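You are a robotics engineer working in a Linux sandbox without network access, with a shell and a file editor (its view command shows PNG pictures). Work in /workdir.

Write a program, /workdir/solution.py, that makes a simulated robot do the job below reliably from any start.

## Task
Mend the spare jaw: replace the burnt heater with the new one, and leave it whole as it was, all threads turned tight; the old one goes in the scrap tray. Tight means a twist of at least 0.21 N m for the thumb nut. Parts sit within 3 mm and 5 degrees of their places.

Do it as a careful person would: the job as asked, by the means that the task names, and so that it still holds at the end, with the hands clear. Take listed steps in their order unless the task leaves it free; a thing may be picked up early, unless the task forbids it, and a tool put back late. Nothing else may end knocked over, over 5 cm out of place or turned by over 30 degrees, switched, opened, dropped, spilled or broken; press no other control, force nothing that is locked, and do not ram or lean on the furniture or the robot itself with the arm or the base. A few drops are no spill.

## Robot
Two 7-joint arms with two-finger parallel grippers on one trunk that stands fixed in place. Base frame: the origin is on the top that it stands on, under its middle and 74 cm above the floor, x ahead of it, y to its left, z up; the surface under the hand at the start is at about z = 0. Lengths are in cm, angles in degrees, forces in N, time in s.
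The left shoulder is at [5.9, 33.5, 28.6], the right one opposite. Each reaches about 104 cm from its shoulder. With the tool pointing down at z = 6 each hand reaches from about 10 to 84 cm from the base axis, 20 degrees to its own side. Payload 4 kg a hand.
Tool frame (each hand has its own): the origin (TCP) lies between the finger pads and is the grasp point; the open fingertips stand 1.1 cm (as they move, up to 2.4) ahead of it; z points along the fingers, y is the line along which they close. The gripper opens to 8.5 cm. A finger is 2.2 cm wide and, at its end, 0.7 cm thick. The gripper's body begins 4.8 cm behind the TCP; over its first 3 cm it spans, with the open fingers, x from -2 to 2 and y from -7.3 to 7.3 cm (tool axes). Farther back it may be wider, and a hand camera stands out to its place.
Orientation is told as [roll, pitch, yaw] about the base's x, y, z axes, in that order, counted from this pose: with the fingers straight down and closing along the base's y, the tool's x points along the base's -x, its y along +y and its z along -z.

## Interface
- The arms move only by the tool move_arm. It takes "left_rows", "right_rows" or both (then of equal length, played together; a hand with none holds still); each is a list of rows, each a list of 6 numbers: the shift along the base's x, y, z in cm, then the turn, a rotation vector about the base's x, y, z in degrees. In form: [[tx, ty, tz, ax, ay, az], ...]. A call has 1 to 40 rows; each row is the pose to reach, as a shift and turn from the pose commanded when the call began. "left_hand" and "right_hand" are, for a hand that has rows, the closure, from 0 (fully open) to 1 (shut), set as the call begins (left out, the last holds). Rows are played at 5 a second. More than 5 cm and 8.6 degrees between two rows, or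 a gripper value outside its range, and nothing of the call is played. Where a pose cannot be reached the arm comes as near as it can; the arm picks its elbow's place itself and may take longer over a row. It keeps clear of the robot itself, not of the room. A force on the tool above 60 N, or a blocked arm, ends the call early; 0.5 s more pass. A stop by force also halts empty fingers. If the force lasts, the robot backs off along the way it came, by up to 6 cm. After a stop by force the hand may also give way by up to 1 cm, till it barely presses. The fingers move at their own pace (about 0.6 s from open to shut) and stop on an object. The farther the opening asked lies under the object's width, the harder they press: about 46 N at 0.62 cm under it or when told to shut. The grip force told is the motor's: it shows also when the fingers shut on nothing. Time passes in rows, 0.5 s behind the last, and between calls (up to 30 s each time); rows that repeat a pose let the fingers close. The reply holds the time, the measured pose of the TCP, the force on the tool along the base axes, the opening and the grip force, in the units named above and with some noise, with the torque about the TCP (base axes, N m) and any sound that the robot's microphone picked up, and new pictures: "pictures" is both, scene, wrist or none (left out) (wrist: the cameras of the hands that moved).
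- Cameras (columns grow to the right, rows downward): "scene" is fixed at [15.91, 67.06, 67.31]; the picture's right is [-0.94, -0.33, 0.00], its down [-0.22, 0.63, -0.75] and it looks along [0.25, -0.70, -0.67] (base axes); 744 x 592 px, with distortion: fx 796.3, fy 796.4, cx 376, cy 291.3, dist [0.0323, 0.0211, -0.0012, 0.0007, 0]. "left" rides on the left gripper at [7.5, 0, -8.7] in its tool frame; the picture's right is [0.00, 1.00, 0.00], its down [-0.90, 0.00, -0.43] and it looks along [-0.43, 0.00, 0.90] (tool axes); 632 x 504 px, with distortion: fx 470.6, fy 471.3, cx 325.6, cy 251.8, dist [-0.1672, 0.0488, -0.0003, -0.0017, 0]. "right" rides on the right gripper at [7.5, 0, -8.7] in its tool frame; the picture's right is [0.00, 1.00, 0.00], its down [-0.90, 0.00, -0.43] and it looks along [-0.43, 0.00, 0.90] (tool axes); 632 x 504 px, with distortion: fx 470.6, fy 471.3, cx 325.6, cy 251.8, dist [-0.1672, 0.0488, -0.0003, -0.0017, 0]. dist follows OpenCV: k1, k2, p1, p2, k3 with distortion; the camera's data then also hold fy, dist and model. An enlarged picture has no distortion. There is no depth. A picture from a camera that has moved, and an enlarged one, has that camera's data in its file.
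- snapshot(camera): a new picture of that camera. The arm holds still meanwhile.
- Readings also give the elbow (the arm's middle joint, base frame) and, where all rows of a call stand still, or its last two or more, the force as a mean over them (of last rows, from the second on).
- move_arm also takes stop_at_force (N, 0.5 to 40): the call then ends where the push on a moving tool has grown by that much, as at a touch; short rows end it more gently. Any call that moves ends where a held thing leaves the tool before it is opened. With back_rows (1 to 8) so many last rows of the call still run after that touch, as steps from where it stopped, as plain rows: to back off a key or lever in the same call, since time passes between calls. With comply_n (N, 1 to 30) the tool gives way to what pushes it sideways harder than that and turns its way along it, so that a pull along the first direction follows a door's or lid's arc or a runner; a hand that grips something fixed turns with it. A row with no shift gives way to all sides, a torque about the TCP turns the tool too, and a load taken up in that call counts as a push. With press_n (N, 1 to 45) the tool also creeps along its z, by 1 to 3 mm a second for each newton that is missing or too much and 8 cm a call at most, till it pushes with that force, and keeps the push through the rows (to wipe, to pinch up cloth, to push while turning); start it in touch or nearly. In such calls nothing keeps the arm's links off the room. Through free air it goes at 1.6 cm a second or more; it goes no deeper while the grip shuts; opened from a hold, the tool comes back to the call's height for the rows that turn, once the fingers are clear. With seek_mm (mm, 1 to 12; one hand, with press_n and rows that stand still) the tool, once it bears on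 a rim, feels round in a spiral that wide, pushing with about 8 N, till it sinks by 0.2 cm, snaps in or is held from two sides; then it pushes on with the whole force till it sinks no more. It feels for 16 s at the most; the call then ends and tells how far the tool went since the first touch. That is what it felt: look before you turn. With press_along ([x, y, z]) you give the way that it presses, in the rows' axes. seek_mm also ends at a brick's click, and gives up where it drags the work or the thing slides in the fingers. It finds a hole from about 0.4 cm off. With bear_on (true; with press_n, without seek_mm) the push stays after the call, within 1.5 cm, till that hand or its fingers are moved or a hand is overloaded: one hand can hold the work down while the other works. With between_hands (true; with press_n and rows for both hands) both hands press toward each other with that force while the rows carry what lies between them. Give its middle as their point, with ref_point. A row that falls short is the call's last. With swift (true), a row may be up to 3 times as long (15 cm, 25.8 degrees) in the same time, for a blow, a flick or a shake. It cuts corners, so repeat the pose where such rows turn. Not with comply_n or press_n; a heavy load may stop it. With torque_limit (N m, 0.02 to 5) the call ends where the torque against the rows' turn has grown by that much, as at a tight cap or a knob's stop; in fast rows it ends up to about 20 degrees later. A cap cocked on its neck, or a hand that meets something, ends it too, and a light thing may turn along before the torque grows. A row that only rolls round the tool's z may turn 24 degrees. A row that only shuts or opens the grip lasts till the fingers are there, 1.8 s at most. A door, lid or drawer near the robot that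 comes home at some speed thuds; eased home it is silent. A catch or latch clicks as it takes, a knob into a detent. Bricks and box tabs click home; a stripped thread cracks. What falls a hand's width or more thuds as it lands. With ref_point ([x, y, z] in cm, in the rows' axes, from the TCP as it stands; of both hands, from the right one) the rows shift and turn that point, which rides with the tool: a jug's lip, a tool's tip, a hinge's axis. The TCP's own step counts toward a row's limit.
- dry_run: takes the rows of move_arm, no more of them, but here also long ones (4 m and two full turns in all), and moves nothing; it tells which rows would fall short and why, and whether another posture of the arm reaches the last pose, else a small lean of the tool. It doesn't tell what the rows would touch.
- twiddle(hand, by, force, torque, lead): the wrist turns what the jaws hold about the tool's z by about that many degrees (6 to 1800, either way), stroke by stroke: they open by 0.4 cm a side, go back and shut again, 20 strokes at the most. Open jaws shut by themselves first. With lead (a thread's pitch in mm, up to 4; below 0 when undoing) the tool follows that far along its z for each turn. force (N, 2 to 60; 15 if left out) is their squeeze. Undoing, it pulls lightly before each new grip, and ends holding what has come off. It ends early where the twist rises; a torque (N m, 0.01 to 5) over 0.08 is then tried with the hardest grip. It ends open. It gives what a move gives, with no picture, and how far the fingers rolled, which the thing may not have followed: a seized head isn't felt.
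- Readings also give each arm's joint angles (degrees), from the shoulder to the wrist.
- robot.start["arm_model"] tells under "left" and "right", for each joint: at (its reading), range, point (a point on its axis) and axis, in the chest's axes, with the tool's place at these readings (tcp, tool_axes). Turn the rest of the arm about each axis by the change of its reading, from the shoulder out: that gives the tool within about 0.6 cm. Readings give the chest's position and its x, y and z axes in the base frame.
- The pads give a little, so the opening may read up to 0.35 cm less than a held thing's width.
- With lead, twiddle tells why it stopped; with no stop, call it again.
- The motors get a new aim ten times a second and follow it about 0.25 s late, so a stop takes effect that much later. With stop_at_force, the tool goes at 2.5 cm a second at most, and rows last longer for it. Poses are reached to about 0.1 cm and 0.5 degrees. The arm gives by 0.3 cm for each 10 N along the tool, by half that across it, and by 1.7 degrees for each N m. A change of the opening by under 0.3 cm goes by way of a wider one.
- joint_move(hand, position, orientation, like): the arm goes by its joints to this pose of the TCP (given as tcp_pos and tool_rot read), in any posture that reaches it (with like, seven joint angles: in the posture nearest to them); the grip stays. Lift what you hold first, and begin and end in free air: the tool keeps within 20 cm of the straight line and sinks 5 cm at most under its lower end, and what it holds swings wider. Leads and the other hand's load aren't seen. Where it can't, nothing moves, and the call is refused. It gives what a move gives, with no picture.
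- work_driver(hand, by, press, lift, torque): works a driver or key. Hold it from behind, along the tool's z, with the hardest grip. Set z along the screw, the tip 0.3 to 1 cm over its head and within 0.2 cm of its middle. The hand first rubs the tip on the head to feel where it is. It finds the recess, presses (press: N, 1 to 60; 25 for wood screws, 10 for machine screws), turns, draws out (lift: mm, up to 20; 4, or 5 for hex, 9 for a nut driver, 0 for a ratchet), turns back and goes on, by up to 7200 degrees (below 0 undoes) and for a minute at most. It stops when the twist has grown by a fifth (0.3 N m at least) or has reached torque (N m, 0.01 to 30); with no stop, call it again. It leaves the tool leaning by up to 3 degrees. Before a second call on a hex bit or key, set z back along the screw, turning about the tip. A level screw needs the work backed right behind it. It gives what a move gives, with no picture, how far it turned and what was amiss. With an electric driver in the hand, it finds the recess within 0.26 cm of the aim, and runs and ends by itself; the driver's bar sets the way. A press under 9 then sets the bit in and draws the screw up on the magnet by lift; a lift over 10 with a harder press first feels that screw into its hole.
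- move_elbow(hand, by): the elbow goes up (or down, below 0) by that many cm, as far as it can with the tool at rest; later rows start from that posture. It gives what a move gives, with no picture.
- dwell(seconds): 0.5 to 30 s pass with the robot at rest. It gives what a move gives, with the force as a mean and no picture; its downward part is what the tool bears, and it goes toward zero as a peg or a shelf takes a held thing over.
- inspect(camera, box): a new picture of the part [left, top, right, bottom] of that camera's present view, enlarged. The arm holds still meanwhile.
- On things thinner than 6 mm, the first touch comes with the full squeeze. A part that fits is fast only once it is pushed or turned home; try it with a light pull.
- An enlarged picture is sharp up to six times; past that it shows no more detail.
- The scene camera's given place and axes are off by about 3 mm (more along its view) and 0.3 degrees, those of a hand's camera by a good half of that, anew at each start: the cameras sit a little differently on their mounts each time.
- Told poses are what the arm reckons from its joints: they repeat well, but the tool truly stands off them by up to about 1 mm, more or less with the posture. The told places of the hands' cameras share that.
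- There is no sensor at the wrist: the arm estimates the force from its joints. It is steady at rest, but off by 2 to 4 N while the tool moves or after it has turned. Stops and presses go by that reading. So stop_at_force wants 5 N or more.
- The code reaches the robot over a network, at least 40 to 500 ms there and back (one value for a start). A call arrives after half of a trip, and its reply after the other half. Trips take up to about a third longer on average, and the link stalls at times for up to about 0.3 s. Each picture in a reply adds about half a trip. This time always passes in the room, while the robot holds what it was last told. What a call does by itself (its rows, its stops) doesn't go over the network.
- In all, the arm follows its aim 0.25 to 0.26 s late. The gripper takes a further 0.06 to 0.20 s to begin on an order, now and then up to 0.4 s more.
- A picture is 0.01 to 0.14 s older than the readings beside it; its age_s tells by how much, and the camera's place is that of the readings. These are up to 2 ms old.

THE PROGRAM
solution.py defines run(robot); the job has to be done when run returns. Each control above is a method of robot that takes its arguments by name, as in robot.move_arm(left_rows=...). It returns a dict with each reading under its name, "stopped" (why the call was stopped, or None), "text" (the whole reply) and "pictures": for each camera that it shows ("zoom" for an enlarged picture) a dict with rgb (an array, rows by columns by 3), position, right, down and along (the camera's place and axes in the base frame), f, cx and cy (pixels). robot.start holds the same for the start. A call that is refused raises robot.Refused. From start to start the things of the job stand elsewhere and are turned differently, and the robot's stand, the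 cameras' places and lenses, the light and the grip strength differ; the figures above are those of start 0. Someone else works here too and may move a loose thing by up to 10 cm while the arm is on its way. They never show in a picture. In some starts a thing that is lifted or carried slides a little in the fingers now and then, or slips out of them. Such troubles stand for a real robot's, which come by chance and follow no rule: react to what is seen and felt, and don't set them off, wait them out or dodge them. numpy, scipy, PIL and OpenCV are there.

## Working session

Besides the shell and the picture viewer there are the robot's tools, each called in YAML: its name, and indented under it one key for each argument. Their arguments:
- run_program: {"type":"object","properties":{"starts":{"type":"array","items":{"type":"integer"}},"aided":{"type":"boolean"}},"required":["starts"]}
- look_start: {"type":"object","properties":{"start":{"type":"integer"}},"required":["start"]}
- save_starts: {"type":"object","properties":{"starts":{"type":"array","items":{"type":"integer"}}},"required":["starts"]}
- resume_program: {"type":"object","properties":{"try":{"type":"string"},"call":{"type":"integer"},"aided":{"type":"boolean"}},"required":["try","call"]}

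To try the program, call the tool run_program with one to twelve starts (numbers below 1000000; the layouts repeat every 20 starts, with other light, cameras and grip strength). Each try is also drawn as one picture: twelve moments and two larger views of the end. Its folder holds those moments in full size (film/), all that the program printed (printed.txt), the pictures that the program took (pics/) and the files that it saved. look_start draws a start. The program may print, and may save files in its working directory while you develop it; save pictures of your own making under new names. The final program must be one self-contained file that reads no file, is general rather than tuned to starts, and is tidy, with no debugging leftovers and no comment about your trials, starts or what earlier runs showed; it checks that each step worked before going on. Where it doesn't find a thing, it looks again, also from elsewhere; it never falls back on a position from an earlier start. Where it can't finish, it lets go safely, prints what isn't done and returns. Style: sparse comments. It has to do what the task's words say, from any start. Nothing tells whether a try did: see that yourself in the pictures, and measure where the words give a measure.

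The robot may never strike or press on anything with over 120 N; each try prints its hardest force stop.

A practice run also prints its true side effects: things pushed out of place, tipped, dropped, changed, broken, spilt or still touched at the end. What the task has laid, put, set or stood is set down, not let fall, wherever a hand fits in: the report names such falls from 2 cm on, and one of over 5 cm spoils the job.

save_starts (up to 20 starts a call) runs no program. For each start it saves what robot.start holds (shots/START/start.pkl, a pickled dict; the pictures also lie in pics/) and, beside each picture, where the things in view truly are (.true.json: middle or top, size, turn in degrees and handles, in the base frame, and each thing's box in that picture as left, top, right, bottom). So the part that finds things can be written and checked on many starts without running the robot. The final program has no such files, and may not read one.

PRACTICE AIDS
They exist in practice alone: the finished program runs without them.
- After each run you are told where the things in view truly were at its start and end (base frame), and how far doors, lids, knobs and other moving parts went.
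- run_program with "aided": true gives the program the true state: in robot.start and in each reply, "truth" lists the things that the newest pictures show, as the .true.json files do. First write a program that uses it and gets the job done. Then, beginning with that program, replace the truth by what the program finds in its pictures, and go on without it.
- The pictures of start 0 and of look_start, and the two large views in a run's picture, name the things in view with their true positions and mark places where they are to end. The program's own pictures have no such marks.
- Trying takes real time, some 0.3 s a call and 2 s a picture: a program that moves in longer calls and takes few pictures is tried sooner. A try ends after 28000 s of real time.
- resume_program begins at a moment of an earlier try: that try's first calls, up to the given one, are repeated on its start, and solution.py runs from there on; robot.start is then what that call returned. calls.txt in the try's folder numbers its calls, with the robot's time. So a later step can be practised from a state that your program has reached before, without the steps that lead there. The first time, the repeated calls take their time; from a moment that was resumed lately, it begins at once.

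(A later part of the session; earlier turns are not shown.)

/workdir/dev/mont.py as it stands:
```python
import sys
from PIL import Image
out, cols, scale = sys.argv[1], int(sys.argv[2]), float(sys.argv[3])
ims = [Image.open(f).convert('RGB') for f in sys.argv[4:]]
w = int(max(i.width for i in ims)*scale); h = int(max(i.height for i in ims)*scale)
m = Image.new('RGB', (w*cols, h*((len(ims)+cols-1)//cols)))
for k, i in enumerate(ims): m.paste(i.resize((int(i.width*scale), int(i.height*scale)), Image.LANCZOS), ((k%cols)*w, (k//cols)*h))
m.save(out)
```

View /workdir/pics/m1.png

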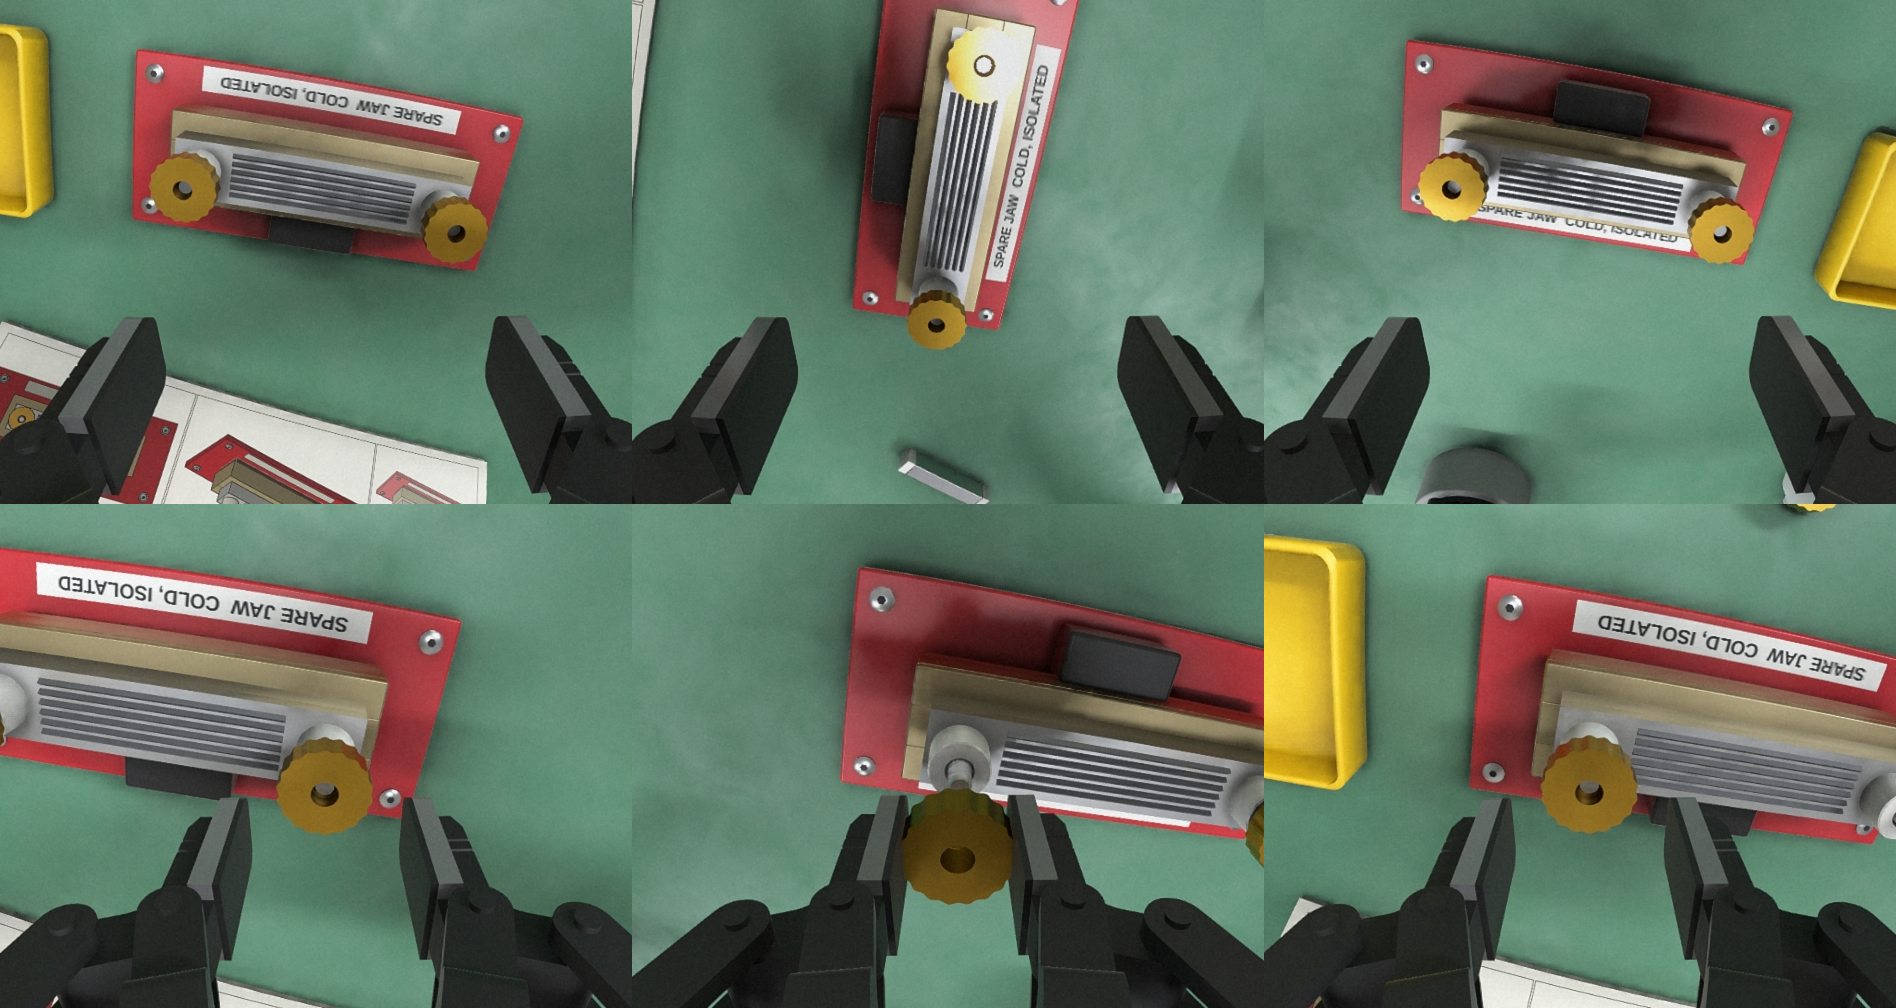

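View /workdir/pics/m2.png

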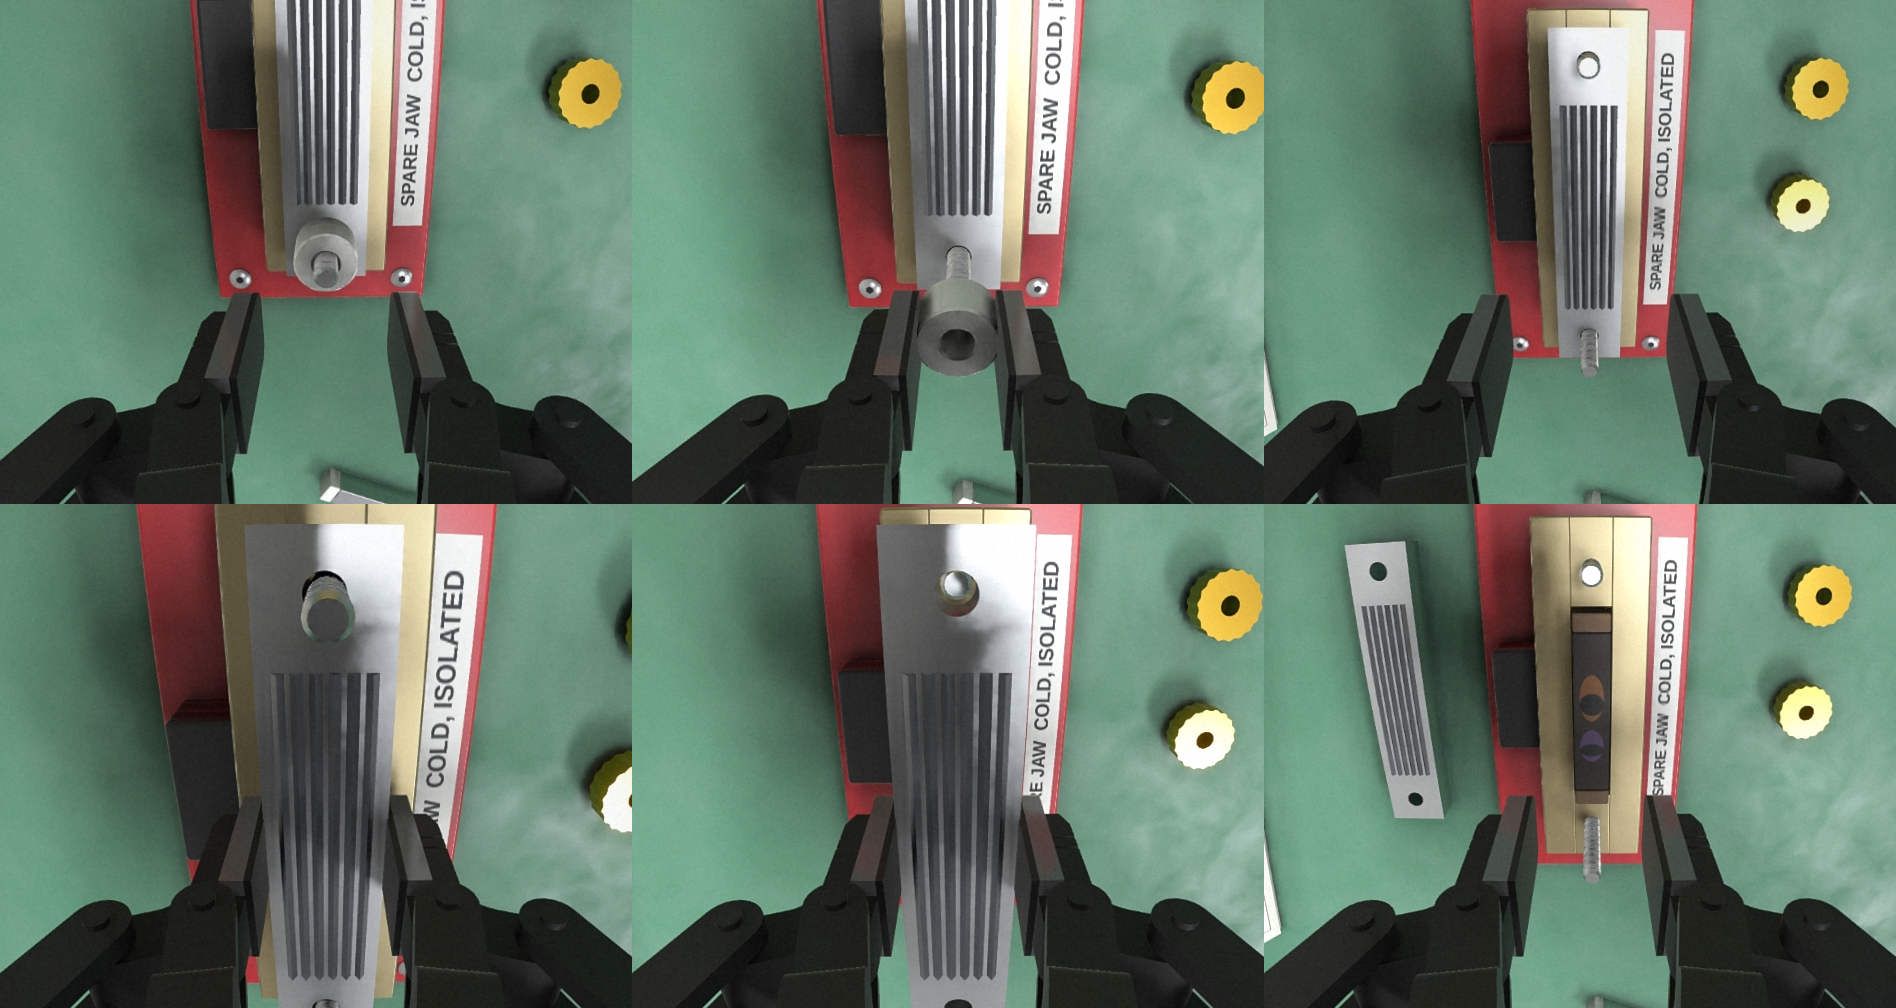

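```bash
cd /workdir/runs/008_start40/pics; ls *_left.png | tr '\n' ' '; python3 ../../../dev/mont.py /workdir/pics/m1.png 4 0.75 132_left.png 134_left.png 136_left.png 140_left.png 142_left.png 143_left.png 146_left.png 149_left.png 150_left.png 153_left.png 165_left.png 167_left.png 170_left.png 173_left.png 174_left.png 176_left.png; python3 ../../../dev/mont.py /workdir/pics/m2.png 4 0.75 179_left.png 181_left.png 184_left.png 187_left.png 188_left.png 190_left.png 196_left.png 198_left.png 201_left.png 204_left.png 205_left.png 207_left.png 210_left.png 212_left.png 215_left.png 219_left.png
```

```text
000_left.png 003_left.png 005_left.png 006_left.png 010_left.png 048_left.png 057_left.png 093_left.png 099_left.png 103_left.png 109_left.png 113_left.png 119_left.png 122_left.png 123_left.png 124_left.png 130_left.png 132_left.png 134_left.png 135_left.png 136_left.png 140_left.png 142_left.png 143_left.png 146_left.png 149_left.png 150_left.png 153_left.png 165_left.png 167_left.png 170_left.png 173_left.png 174_left.png 176_left.png 179_left.png 181_left.png 184_left.png 187_left.png 188_left.png 190_left.png 196_left.png 198_left.png 201_left.png 204_left.png 205_left.png 207_left.png 210_left.png 212_left.png 215_left.png 218_left.png 219_left.png 222_left.png 226_left.png 267_left.png 270_left.png 272_left.png 276_left.png 279_left.png 280_left.png 283_left.png 286_left.png 328_left.png 331_left.png 333_left.png 335_left.png 
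```

View /workdir/pics/m1.png

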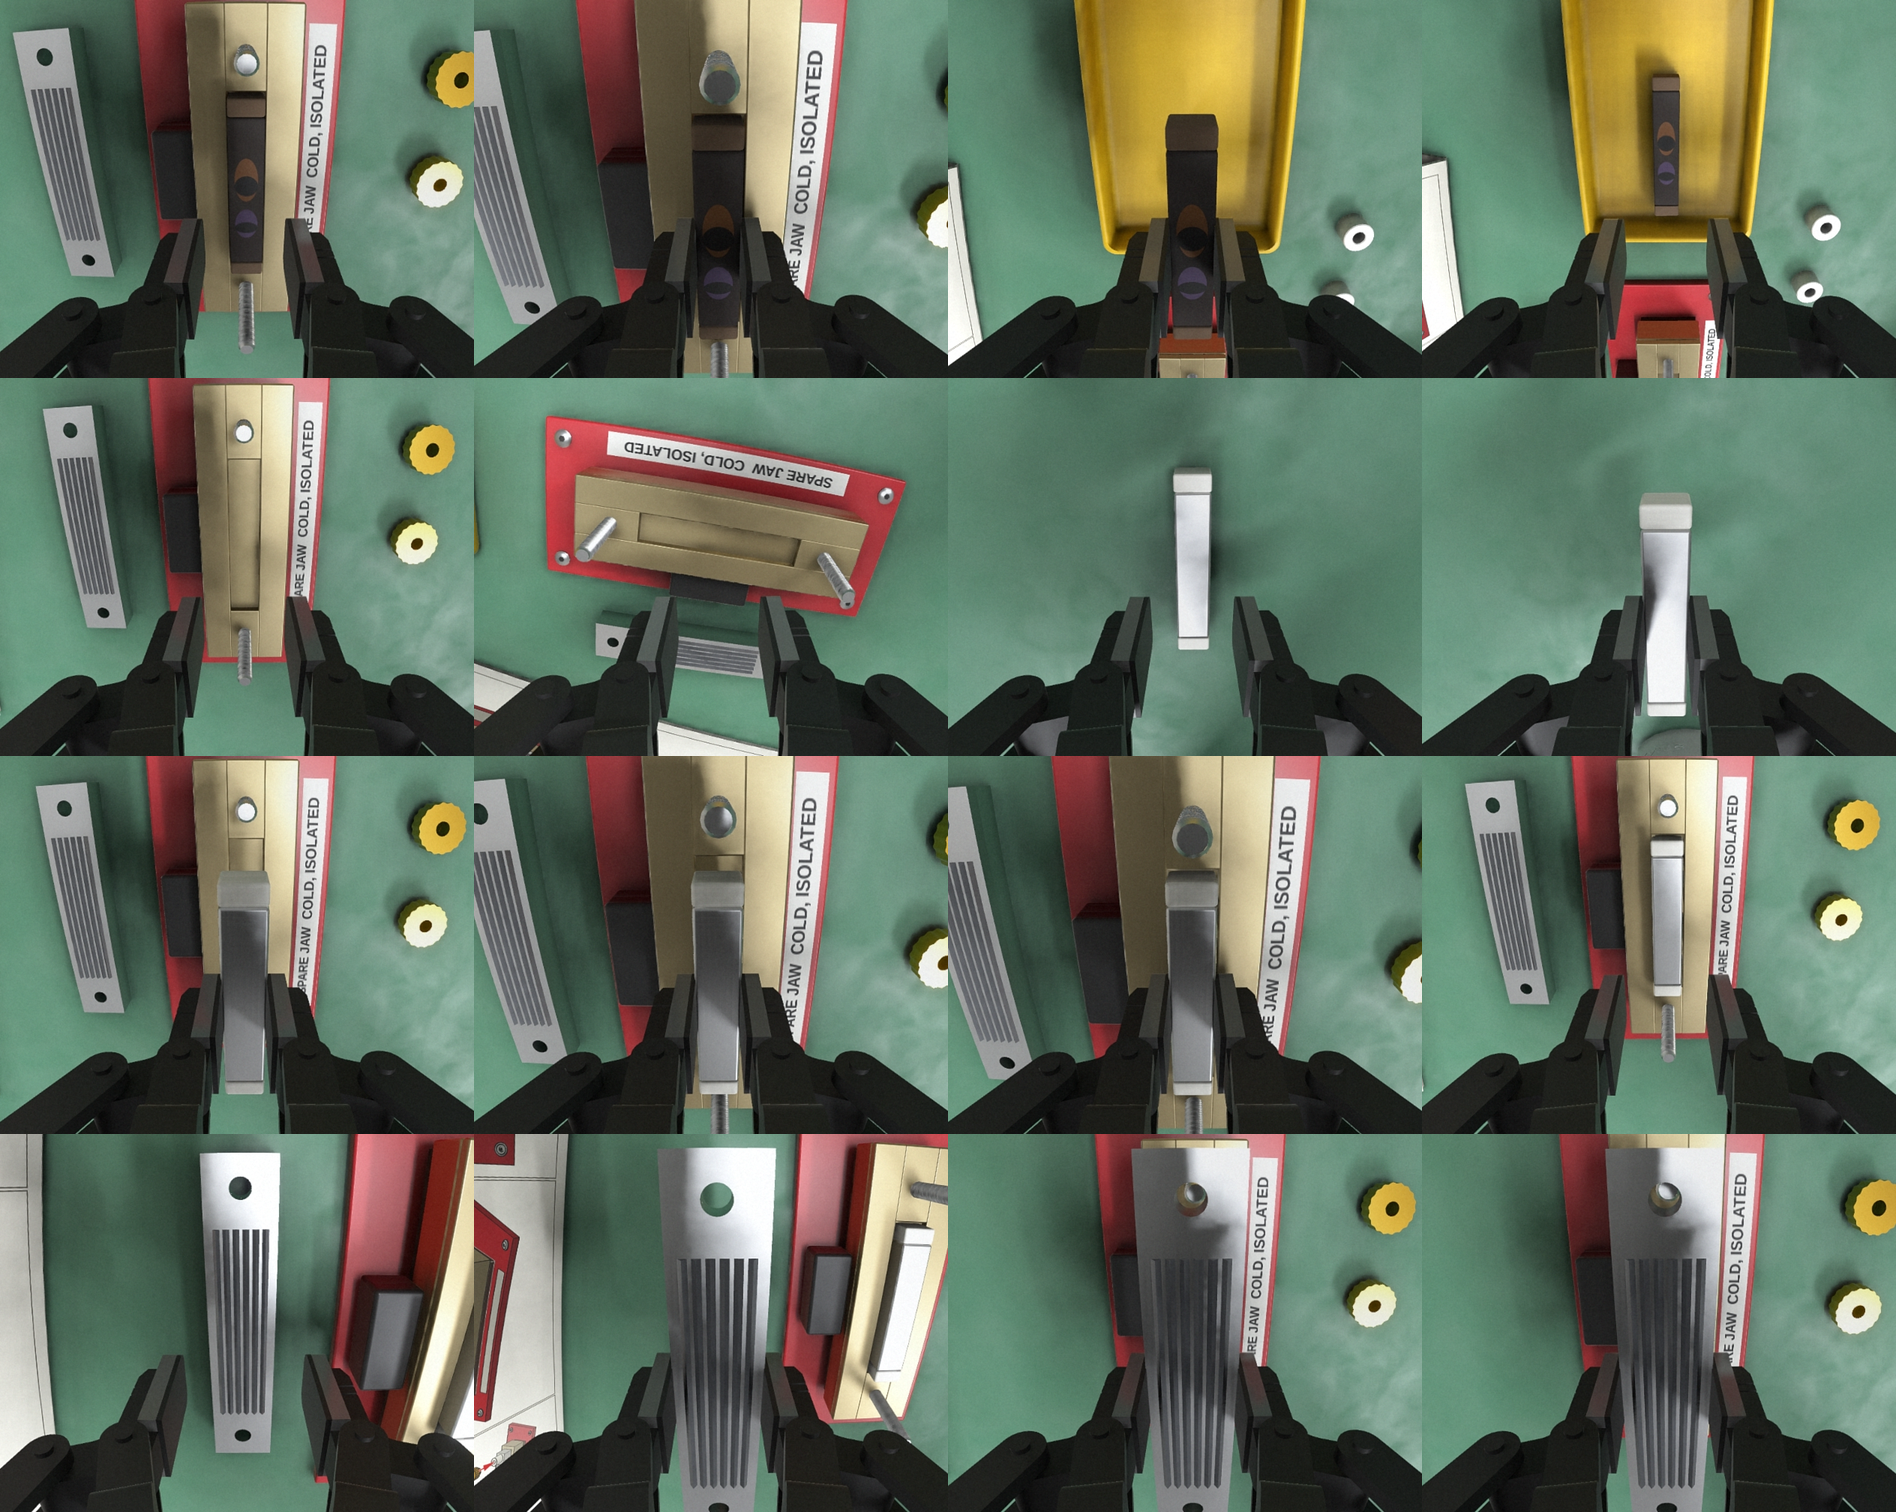

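View /workdir/pics/m2.png

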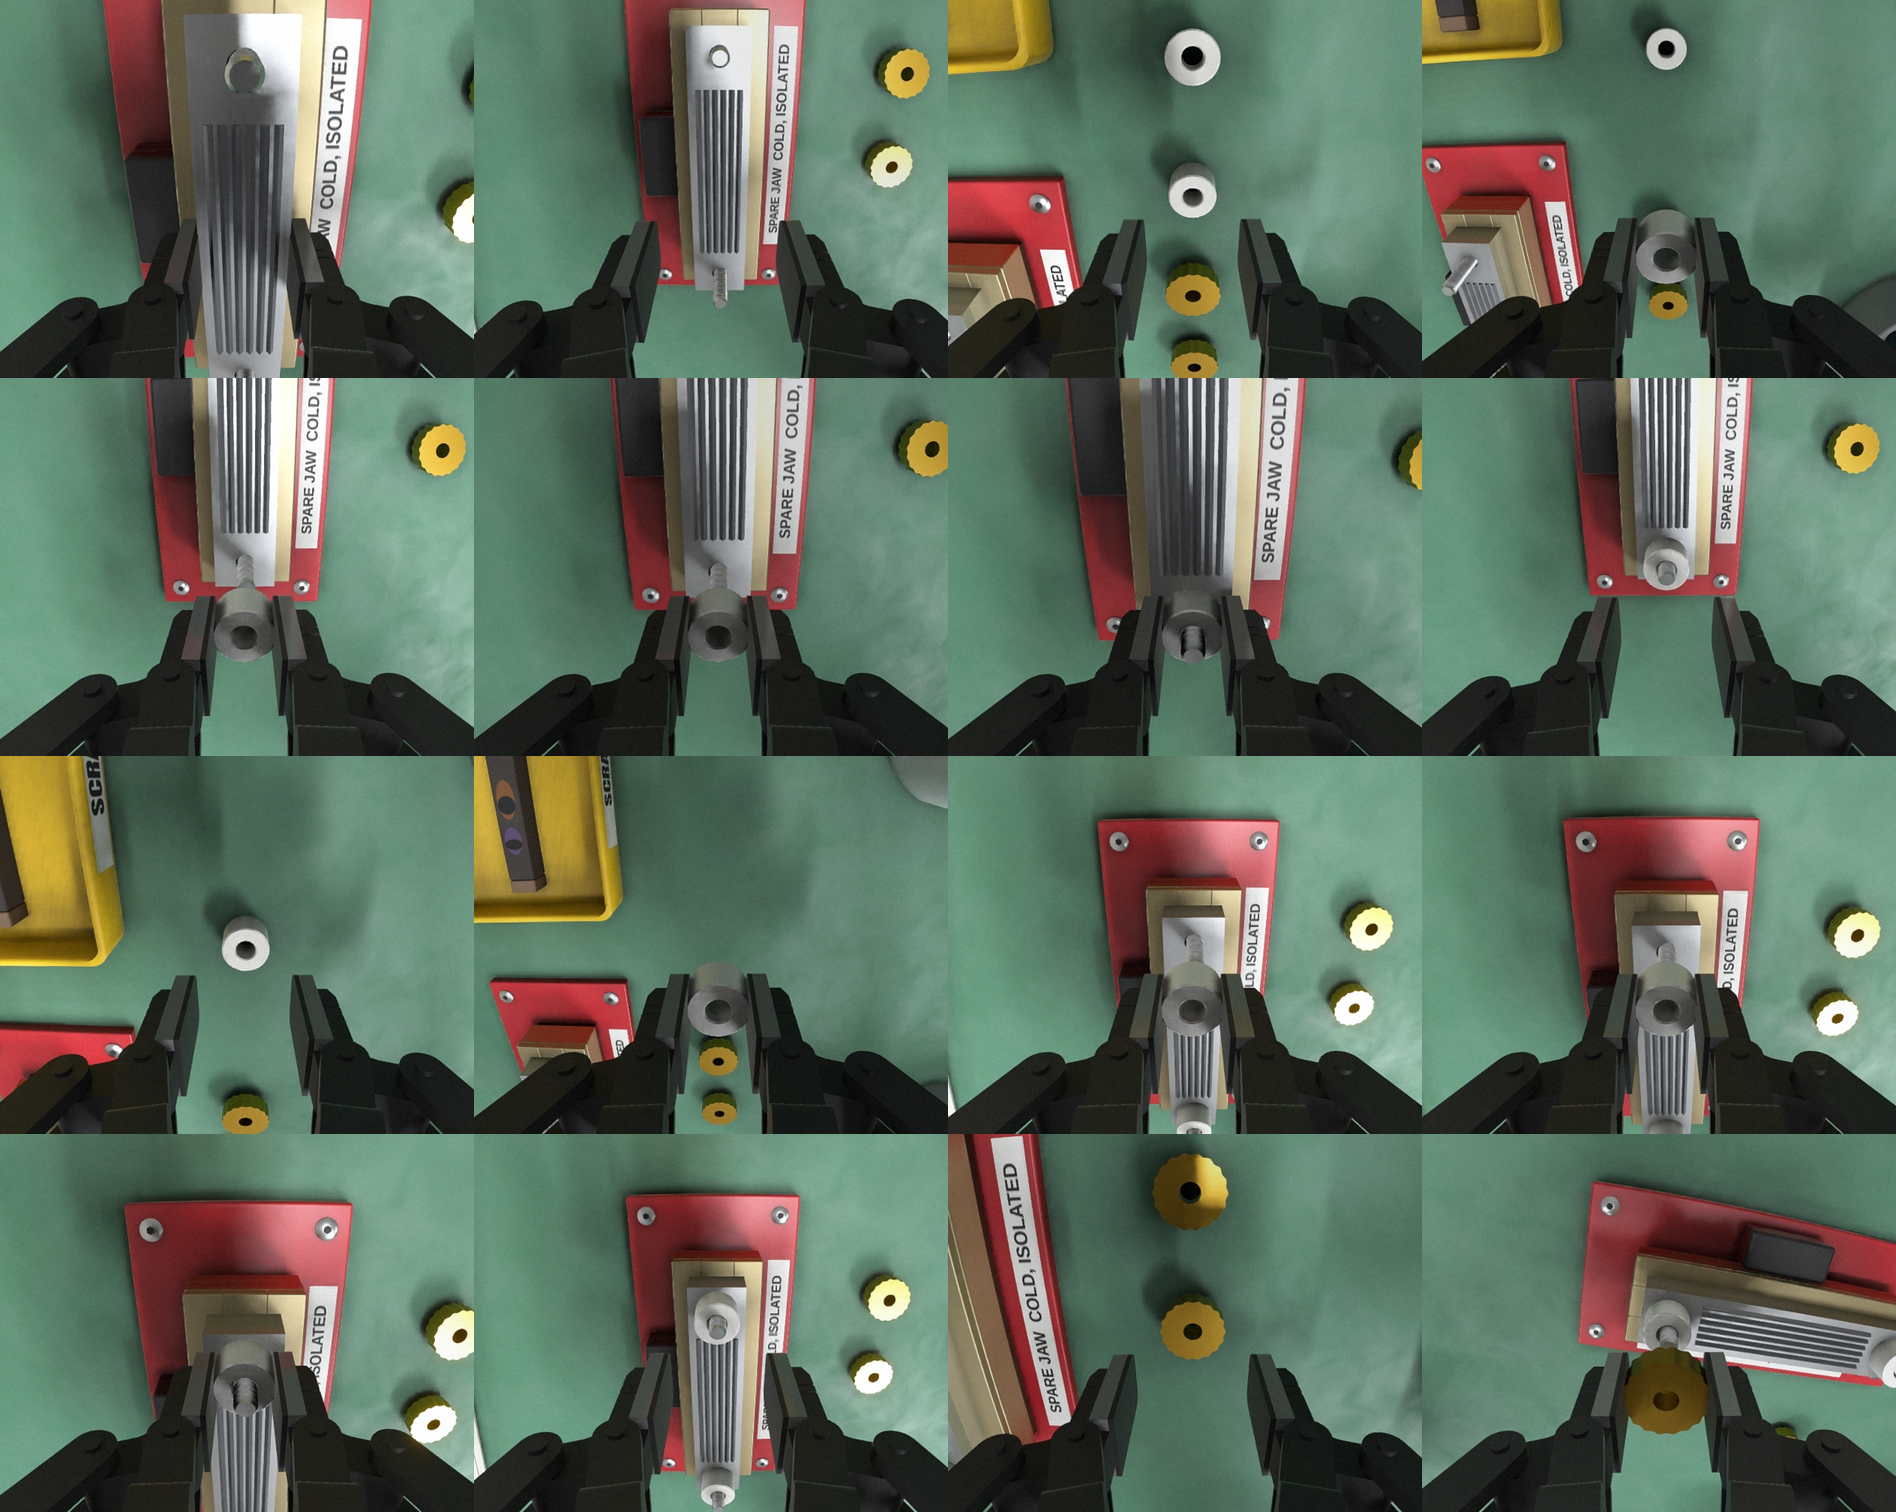

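```bash
cd /workdir; python3 - <<'E'
import pickle, numpy as np
np.set_printoptions(precision=2, suppress=True, linewidth=160)
s=pickle.load(open('shots/0/start.pkl','rb'))
print([k for k in s])
m=s['arm_model']
print(type(m), list(m))
for side in ('left','right'):
    print(side, {k:(v if k!='joints' else None) for k,v in m[side].items()})
    for j in m[side].get('joints',[]): print(j)
for i in range(20):
    s=pickle.load(open(f'shots/{i}/start.pkl','rb'))
    print(i, s['left_tcp_pos'], s['left_tool_rot'], np.round(s['left_joint angles']).astype(int), s['left_elbow'], '|', s['right_tcp_pos'], np.round(s['right_joint angles']).astype(int), s['right_elbow'])
E
sed -n 1,30p runs/008_start40/log.txt | cut -c1-260
```

```text
['stopped', 'text', 'time', 'left_tcp_pos', 'left_tool_rot', 'left_wrist_force', 'left_moment', 'left_grip_width', 'left_gripper_force', 'left_joint angles', 'left_elbow', 'right_tcp_pos', 'right_tool_rot', 'right_wrist_force', 'right_moment', 'right_grip_width', 'right_gripper_force', 'right_joint angles', 'right_elbow', 'chest position', 'chest axes', 'pictures', 'arm_model']
<class 'dict'> ['left', 'right']
left {'at': [-7.78, 20.59, -48.61, 81.88, 15.36, 84.42, 139.52], 'range': [[-175.0, 175.0], [-126.0, 126.0], [-175.0, 175.0], [2.0, 145.0], [-175.0, 175.0], [-117.0, 117.0], [-175.0, 175.0]], 'point': [[6.0, 33.0, -12.83], [5.93, 33.53, 0.0], [13.17, 35.17, 19.7], [20.12, 35.69, 39.56], [35.51, 21.74, 37.69], [43.51, 14.88, 36.65], [43.49, 14.87, 19.9]], 'axis': [[0.0, 0.0, -1.0], [-0.1353, 0.9908, 0.0], [0.3485, 0.0476, 0.9361], [0.6064, 0.7501, -0.2639], [0.7568, -0.6463, -0.0979], [0.6494, 0.7605, -0.0003], [-0.0007, 0.0003, -1.0]], 'slides': [False, False, False, False, False, False, False], 'tcp': [43.48, 14.88, 5.7], 'tool_axes': [[-1.0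, 0.0002, 0.0007], [0.0002, 1.0, 0.0003], [-0.0007, 0.0003, -1.0]]}
right {'at': [-22.84, 29.93, -57.55, 85.09, 25.4, 78.92, 143.93], 'range': [[-175.0, 175.0], [-126.0, 126.0], [-175.0, 175.0], [2.0, 145.0], [-175.0, 175.0], [-117.0, 117.0], [-175.0, 175.0]], 'point': [[6.0, -33.0, -12.83], [5.79, -33.5, 0.0], [15.22, -38.16, 18.24], [24.59, -41.74, 36.74], [40.82, -29.18, 32.99], [49.21, -23.04, 30.95], [49.19, -23.03, 14.21]], 'axis': [[0.0, 0.0, 1.0], [0.3882, 0.9216, 0.0], [-0.4598, 0.1937, -0.8666], [-0.4657, 0.7783, 0.4211], [-0.7927, -0.5785, 0.1925], [-0.5895, 0.8078, 0.0002], [0.0004, 0.0, 1.0]], 'slides': [False, False, False, False, False, False, False], 'tcp': [49.18, -23.03, 0.0], 'tool_axes': [[-1.0, -0.0008, 0.0004], [-0.0008, 1.0, 0.0], [-0.0004, 0.0, -1.0]]}
0 [43.47, 14.87, 34.28] [0.0, 0.0, 0.0] [ -8  21 -49  82  15  84 140] [20.1, 35.7, 68.11] | [49.17, -23.05, 28.59] [-23  30 -58  85  25  79 144] [24.61, -41.71, 65.29]
1 [45.18, 30.25, 36.35] [0.0, -0.1, 0.0] [-46  29 -81  82  28  92 147] [19.11, 47.79, 65.72] | [37.14, -6.02, 30.35] [ 31  15 -12  90   3  75 136] [15.71, -27.71, 69.21]
2 [41.07, 20.77, 30.86] [0.0, 0.0, 0.0] [-31  22 -70  94  21  78 139] [18.32, 41.59, 67.9] | [41.22, -20.4, 38.14] [-28  17 -65  82  16  90 144] [16.11, -39.4, 68.9]
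3 [33.01, 18.07, 37.51] [0.0, 0.0, 0.0] [ 29  -1   1  95   0  86 151] [5.8, 33.67, 70.72] | [44.97, -9.77, 29.62] [ 12  23 -29  82  11  77 139] [22.1, -30.31, 67.39]
4 [43.98, 13.36, 29.62] [0.0, 0.0, 0.0] [  7  20 -29  87  10  76 144] [19.92, 31.99, 68.3] | [47.43, -26.52, 32.29] [-36  34 -78  84  33  88 140] [23.9, -47.41, 63.89]
5 [42.35, 17.87, 30.88] [0.0, 0.1, 0.0] [ -3  15 -33  91   8  76 149] [16.59, 34.2, 69.3] | [47.29, -26.61, 30.78] [-36  33 -75  86  32  85 141] [23.41, -47.0, 64.29]
6 [46.0, 36.04, 34.8] [0.0, 0.0, 0.0] [  46   22   75   87  -21   87 -152] [17.9, 21.91, 67.39] | [44.57, -11.43, 28.49] [  6  23 -34  86  13  75 138] [22.22, -32.1, 67.41]
7 [43.11, 16.04, 28.18] [0.0, 0.0, 0.0] [ -9  21 -46  92  16  73 140] [20.4, 35.9, 67.98] | [49.71, -34.96, 29.8] [  41   29   70   88  -27   82 -150] [22.3, -20.11, 65.18]
8 [43.52, 14.8, 35.64] [0.0, 0.0, 0.0] [  6  16 -28  80   8  85 147] [17.7, 32.49, 69.01] | [41.6, -19.64, 37.22] [-29  22 -72  83  20  90 138] [18.61, -40.99, 67.91]
9 [47.95, 25.53, 31.49] [0.0, 0.0, 0.0] [-21  22 -45  84  16  80 155] [20.12, 39.19, 67.7] | [42.17, -18.38, 28.24] [-17  20 -53  95  17  73 141] [19.19, -37.91, 68.18]
10 [41.61, 35.07, 33.16] [0.0, 0.0, 0.2] [120 -46  69  96  43 100 131] [21.59, 58.61, 58.09] | [45.64, -6.25, 37.06] [ 25  24 -15  66   6  91 141] [21.5, -26.5, 67.22]
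11 [40.62, 21.66, 27.44] [0.0, -0.1, 0.1] [-31  21 -65 100  20  71 141] [17.78, 41.01, 68.21] | [36.15, -10.42, 37.97] [ 20  10 -20  83   3  88 140] [12.5, -31.19, 70.1]
12 [42.49, 33.93, 38.07] [-0.2, -0.1, 0.1] [-57  26 -86  84  25  93 154] [14.49, 48.41, 66.8] | [44.67, -11.15, 32.13] [  6  22 -35  80  13  81 139] [21.6, -31.99, 67.7]
13 [43.42, 15.07, 32.86] [0.0, 0.0, 0.0] [  8  16 -23  85   6  80 148] [17.41, 31.9, 69.11] | [47.14, -27.08, 33.43] [-38  34 -81  83  34  90 139] [23.61, -48.09, 63.69]
14 [41.37, 20.1, 31.76] [0.0, 0.0, 0.0] [  0  11 -24  93   5  77 155] [13.89, 33.59, 69.9] | [43.06, -16.15, 34.91] [-10  19 -49  82  14  85 142] [18.9, -36.1, 68.51]
15 [43.74, 14.37, 28.88] [0.3, -0.2, 0.0] [ -4  22 -44  89  16  75 138] [21.29, 34.89, 67.69] | [48.62, -24.34, 27.62] [-29  34 -68  88  31  79 140] [25.4, -45.0, 64.0]
16 [43.12, 15.95, 29.4] [0.0, 0.0, 0.0] [ -6  20 -42  91  13  75 142] [19.48, 35.09, 68.41] | [43.83, -13.93, 34.54] [ -2  20 -41  80  13  84 141] [19.82, -34.07, 68.32]
17 [45.8, 4.59, 37.69] [0.0, -0.1, 0.0] [ 32  25  -5  62   2  93 143] [21.11, 24.1, 66.81] | [34.97, -29.85, 35.18] [110 -33  64 102  29  93 132] [14.39, -53.59, 64.29]
18 [36.68, 8.44, 33.03] [0.0, 0.0, 0.0] [ 32  12  -8  89   2  79 140] [13.5, 28.91, 69.8] | [42.02, -18.62, 36.29] [-16  16 -50  84  12  86 146] [16.3, -36.7, 69.2]
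19 [40.22, 22.32, 31.33] [0.0, 0.0, 0.0] [-15  10 -38  96   6  76 156] [12.69, 35.42, 70.1] | [44.16, -12.86, 34.16] [  6  19 -31  80  10  84 143] [19.62, -32.2, 68.39]
t=2.0  r [34.97, -47.99, 48.01] [0.3, 0.0, -19.9] e [-0.03  0.01  0.01] F [0.9, -0.3, -1.8] M [-0.02, 0.17, -0.09] w 8.52 0.1 j [-86, 26, -100, 70, 28, 112, 155]
t=3.1  l [30.0, 15.05, 36.02] [-0.2, -0.2, 0.0] e [0.   0.05 0.02] F [0.6, 0.1, -0.2] M [0.07, -0.03, -0.01] w 8.52 0.1 j [12, -1, -23, 98, -1, 83, 144]
t=5.1  l [31.41, -5.07, 19.93] [0.4, -0.1, 9.9] e [-0.09 -0.07 -0.07] F [-0.5, 0.2, -1.6] M [0.1, 0.07, 0.06] w 8.52 0.1 j [38, 29, -27, 92, 15, 62, 100]
t=8.1  l [31.49, -5.01, 19.97] [0.2, 0.0, 100.1] e [-0.01 -0.01 -0.03] F [-1.5, 0.7, -2.7] M [0.08, -0.36, 0.24] w 8.52 0.1 j [53, 26, -5, 93, 2, 61, 22]
t=11.1  l [31.52, -5.06, 20.02] [0.3, -0.1, -169.7] e [ 0.02 -0.06  0.02] F [-2.1, 0.2, -3.7] M [0.12, -0.55, 0.46] w 8.52 0.0 j [66, 26, 15, 94, -8, 61, -59]
t=12.9  l [31.58, -5.01, 20.04] [-0.2, 0.0, 89.7] e [ 0.08 -0.01  0.04] F [0.2, 0.8, -2.6] M [0.03, -0.04, 0.2] w 8.52 0.1 j [21, 38, -58, 92, 35, 69, 4]
t=13.8  l [31.46, 1.25, 15.99] [-0.1, 0.0, 90.0] e [-0.04  0.05 -0.01] F [0.4, 0.0, -2.6] M [0.21, -0.13, 0.27] w 8.52 0.1 j [13, 36, -58, 106, 36, 59, 4]
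t=16.6  l [31.48, 1.21, 13.02] [-0.1, 0.0, 10.0] e [-0.02  0.01  0.02] F [0.6, 0.9, -1.3] M [-0.03, 0.17, 0.15] w 4.15 0.0 j [8, 50, -74, 108, 54, 67, 68]
t=17.4  l [31.39, 1.2, 9.73] [0.0, 0.0, 10.1] e [-0.11 -0.   -0.07] F [-0.1, 0.9, -1.6] M [-0.21, -0.08, 0.16] w 4.15 0.1 j [10, 53, -71, 110, 58, 63, 65]
t=20.8 undo l [31.48, 1.14, 9.87] [0.2, 0.1, -169.9] e [-0.02 -0.06 -0.39] F [-1.6, -0.4, -10.9] M [-0.05, -0.33, 0.38] w 2.88 40.0 j [89, 40, 58, 113, -44, 52, -19]
t=25.2  l [31.55, 1.23, 9.89] [-0.1, 0.1, 10.0] e [0.05 0.03 0.03] F [-1.7, 0.5, -1.6] M [-0.15, -0.28, 0.17] w 3.76 0.1 j [9, 54, -72, 110, 58, 64, 65]
t=28.8 undo l [31.36, 1.13, 9.95] [0.1, 0.0, -169.7] e [-0.14 -0.07 -0.38] F [-2.0, 0.2, -15.3] M [0.19, -0.4, 0.39] w 2.88 40.1 j [89, 40, 57, 112, -43, 52, -19]
t=33.2  l [31.53, 1.23, 9.87] [-0.1, -0.1, 9.7] e [ 0.03  0.03 -0.06] F [-0.1, 1.0, -2.6] M [-0.16, 0.09, 0.04] w 3.76 0.1 j [9, 54, -72, 110, 59, 65, 65]
t=37.0 undo l [31.37, 1.14, 9.94] [0.0, 0.0, -170.0] e [-0.13 -0.06 -0.45] F [-3.3, 0.9, -8.5] M [0.13, -0.46, 0.38] w 2.88 40.2 j [89, 40, 57, 112, -43, 52, -20]
t=42.2  l [31.4, 1.19, 9.94] [0.2, -0.1, 10.0] e [-0.1  -0.01 -0.05] F [-0.4, 0.9, -1.3] M [0.07, -0.09, 0.15] w 3.72 0.1 j [9, 54, -73, 109, 59, 65, 64]
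t=45.6 undo l [31.49, 1.18, 10.04] [0.1, 0.4, -169.8] e [-0.01 -0.02 -0.41] F [1.1, -2.3, -13.9] M [0.21, -0.32, 0.4] w 2.83 39.6 j [89, 39, 57, 112, -42, 51, -20]
t=49.6  l [31.47, 1.17, 10.03] [-0.2, 0.0, 10.0] e [-0.03 -0.03 -0.02] F [-1.0, 0.7, -2.0] M [-0.02, -0.07, 0.09] w 3.72 0.0 j [9, 54, -73, 109, 59, 65, 64]
t=53.2 undo l [31.54, 1.19, 10.09] [0.2, 0.0, -169.7] e [ 0.04 -0.01 -0.42] F [3.6, -0.7, -14.7] M [0.01, -0.33, 0.31] w 2.83 40.1 j [88, 39, 56, 112, -42, 52, -20]
t=57.3  l [31.46, 1.2, 10.07] [-0.3, 0.0, 10.0] e [-0.04 -0.   -0.04] F [-0.9, 1.1, -2.2] M [-0.24, -0.2, 0.14] w 3.79 0.1 j [8, 55, -74, 110, 59, 65, 64]
t=60.9 undo l [31.44, 1.13, 10.13] [0.1, 0.2, -169.8] e [-0.06 -0.07 -0.45] F [1.7, -1.5, -14.0] M [0.32, -0.2, 0.48] w 2.81 39.9 j [88, 39, 56, 112, -42, 51, -21]
t=64.8  l [31.54, 1.19, 10.14] [-0.2, -0.1, 9.9] e [ 0.04 -0.01 -0.04] F [-0.2, 1.7, -0.8] M [-0.25, 0.05, 0.31] w 3.79 0.0 j [8, 55, -74, 109, 59, 66, 64]
t=68.3 undo l [31.49, 1.16, 10.19] [0.2, -0.1, -170.0] e [-0.01 -0.04 -0.45] F [1.3, -0.8, -9.7] M [0.28, -0.4, 0.53] w 2.81 39.3 j [88, 39, 55, 112, -41, 51, -21]
t=72.5  l [31.5, 1.15, 10.18] [-0.1, 0.1, 9.9] e [ 0.   -0.05 -0.06] F [-0.2, 0.3, -3.6] M [0.03, -0.03, 0.2] w 3.79 0.2 j [8, 55, -74, 109, 59, 66, 64]
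t=76.1 undo l [31.54, 1.15, 10.26] [0.1, -0.1, -169.7] e [ 0.04 -0.05 -0.44] F [3.2, -1.5, -10.2] M [-0.2, -0.41, 0.37] w 2.81 39.5 j [88, 38, 55, 112, -41, 51, -21]
t=80.1  l [31.46, 1.15, 10.3] [-0.2, 0.0, 10.0] e [-0.04 -0.05  0.  ] F [-0.4, 1.0, -2.2] M [-0.13, -0.04, 0.09] w 3.79 0.0 j [8, 55, -75, 109, 60, 67, 64]
t=83.5 undo l [31.44, 1.15, 10.37] [0.2, -0.1, -169.8] e [-0.06 -0.05 -0.39] F [1.3, -1.5, -10.2] M [0.1, -0.38, 0.51] w 2.81 39.7 j [88, 38, 55, 112, -41, 51, -22]
t=87.6  l [31.52, 1.17, 10.35] [-0.4, 0.0, 9.8] e [ 0.02 -0.03 -0.01] F [1.4, 1.9, -3.0] M [-0.28, 0.17, 0.13] w 3.79 0.1 j [8, 55, -75, 109, 60, 67, 64]
t=91.1 undo l [31.47, 1.13, 10.41] [0.2, 0.0, -169.9] e [-0.03 -0.07 -0.42] F [2.6, -1.7, -8.7] M [0.09, -0.05, 0.47] w 2.81 40.0 j [88, 38, 55, 112, -40, 51, -22]
t=94.9  l [31.5, 1.2, 10.48] [-0.2, 0.0, 9.9] e [ 0.   -0.    0.05] F [0.2, 0.1, -0.9] M [0.18, 0.06, 0.27] w 3.79 0.1 j [8, 55, -75, 109, 60, 67, 64]
t=98.4 undo l [31.54, 1.19, 10.44] [0.3, 0.0, -169.8] e [ 0.04 -0.01 -0.45] F [1.7, -1.5, -8.3] M [-0.18, -0.35, 0.45] w 2.81 39.5 j [88, 38, 54, 112, -40, 51, -22]
```

```bash
cd /workdir; python3 dev/mont.py pics/m1.png 5 0.5 $(for i in $(seq 0 19); do echo shots/$i/pics/000_scene.png; done)
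```

```text
(no output)
```

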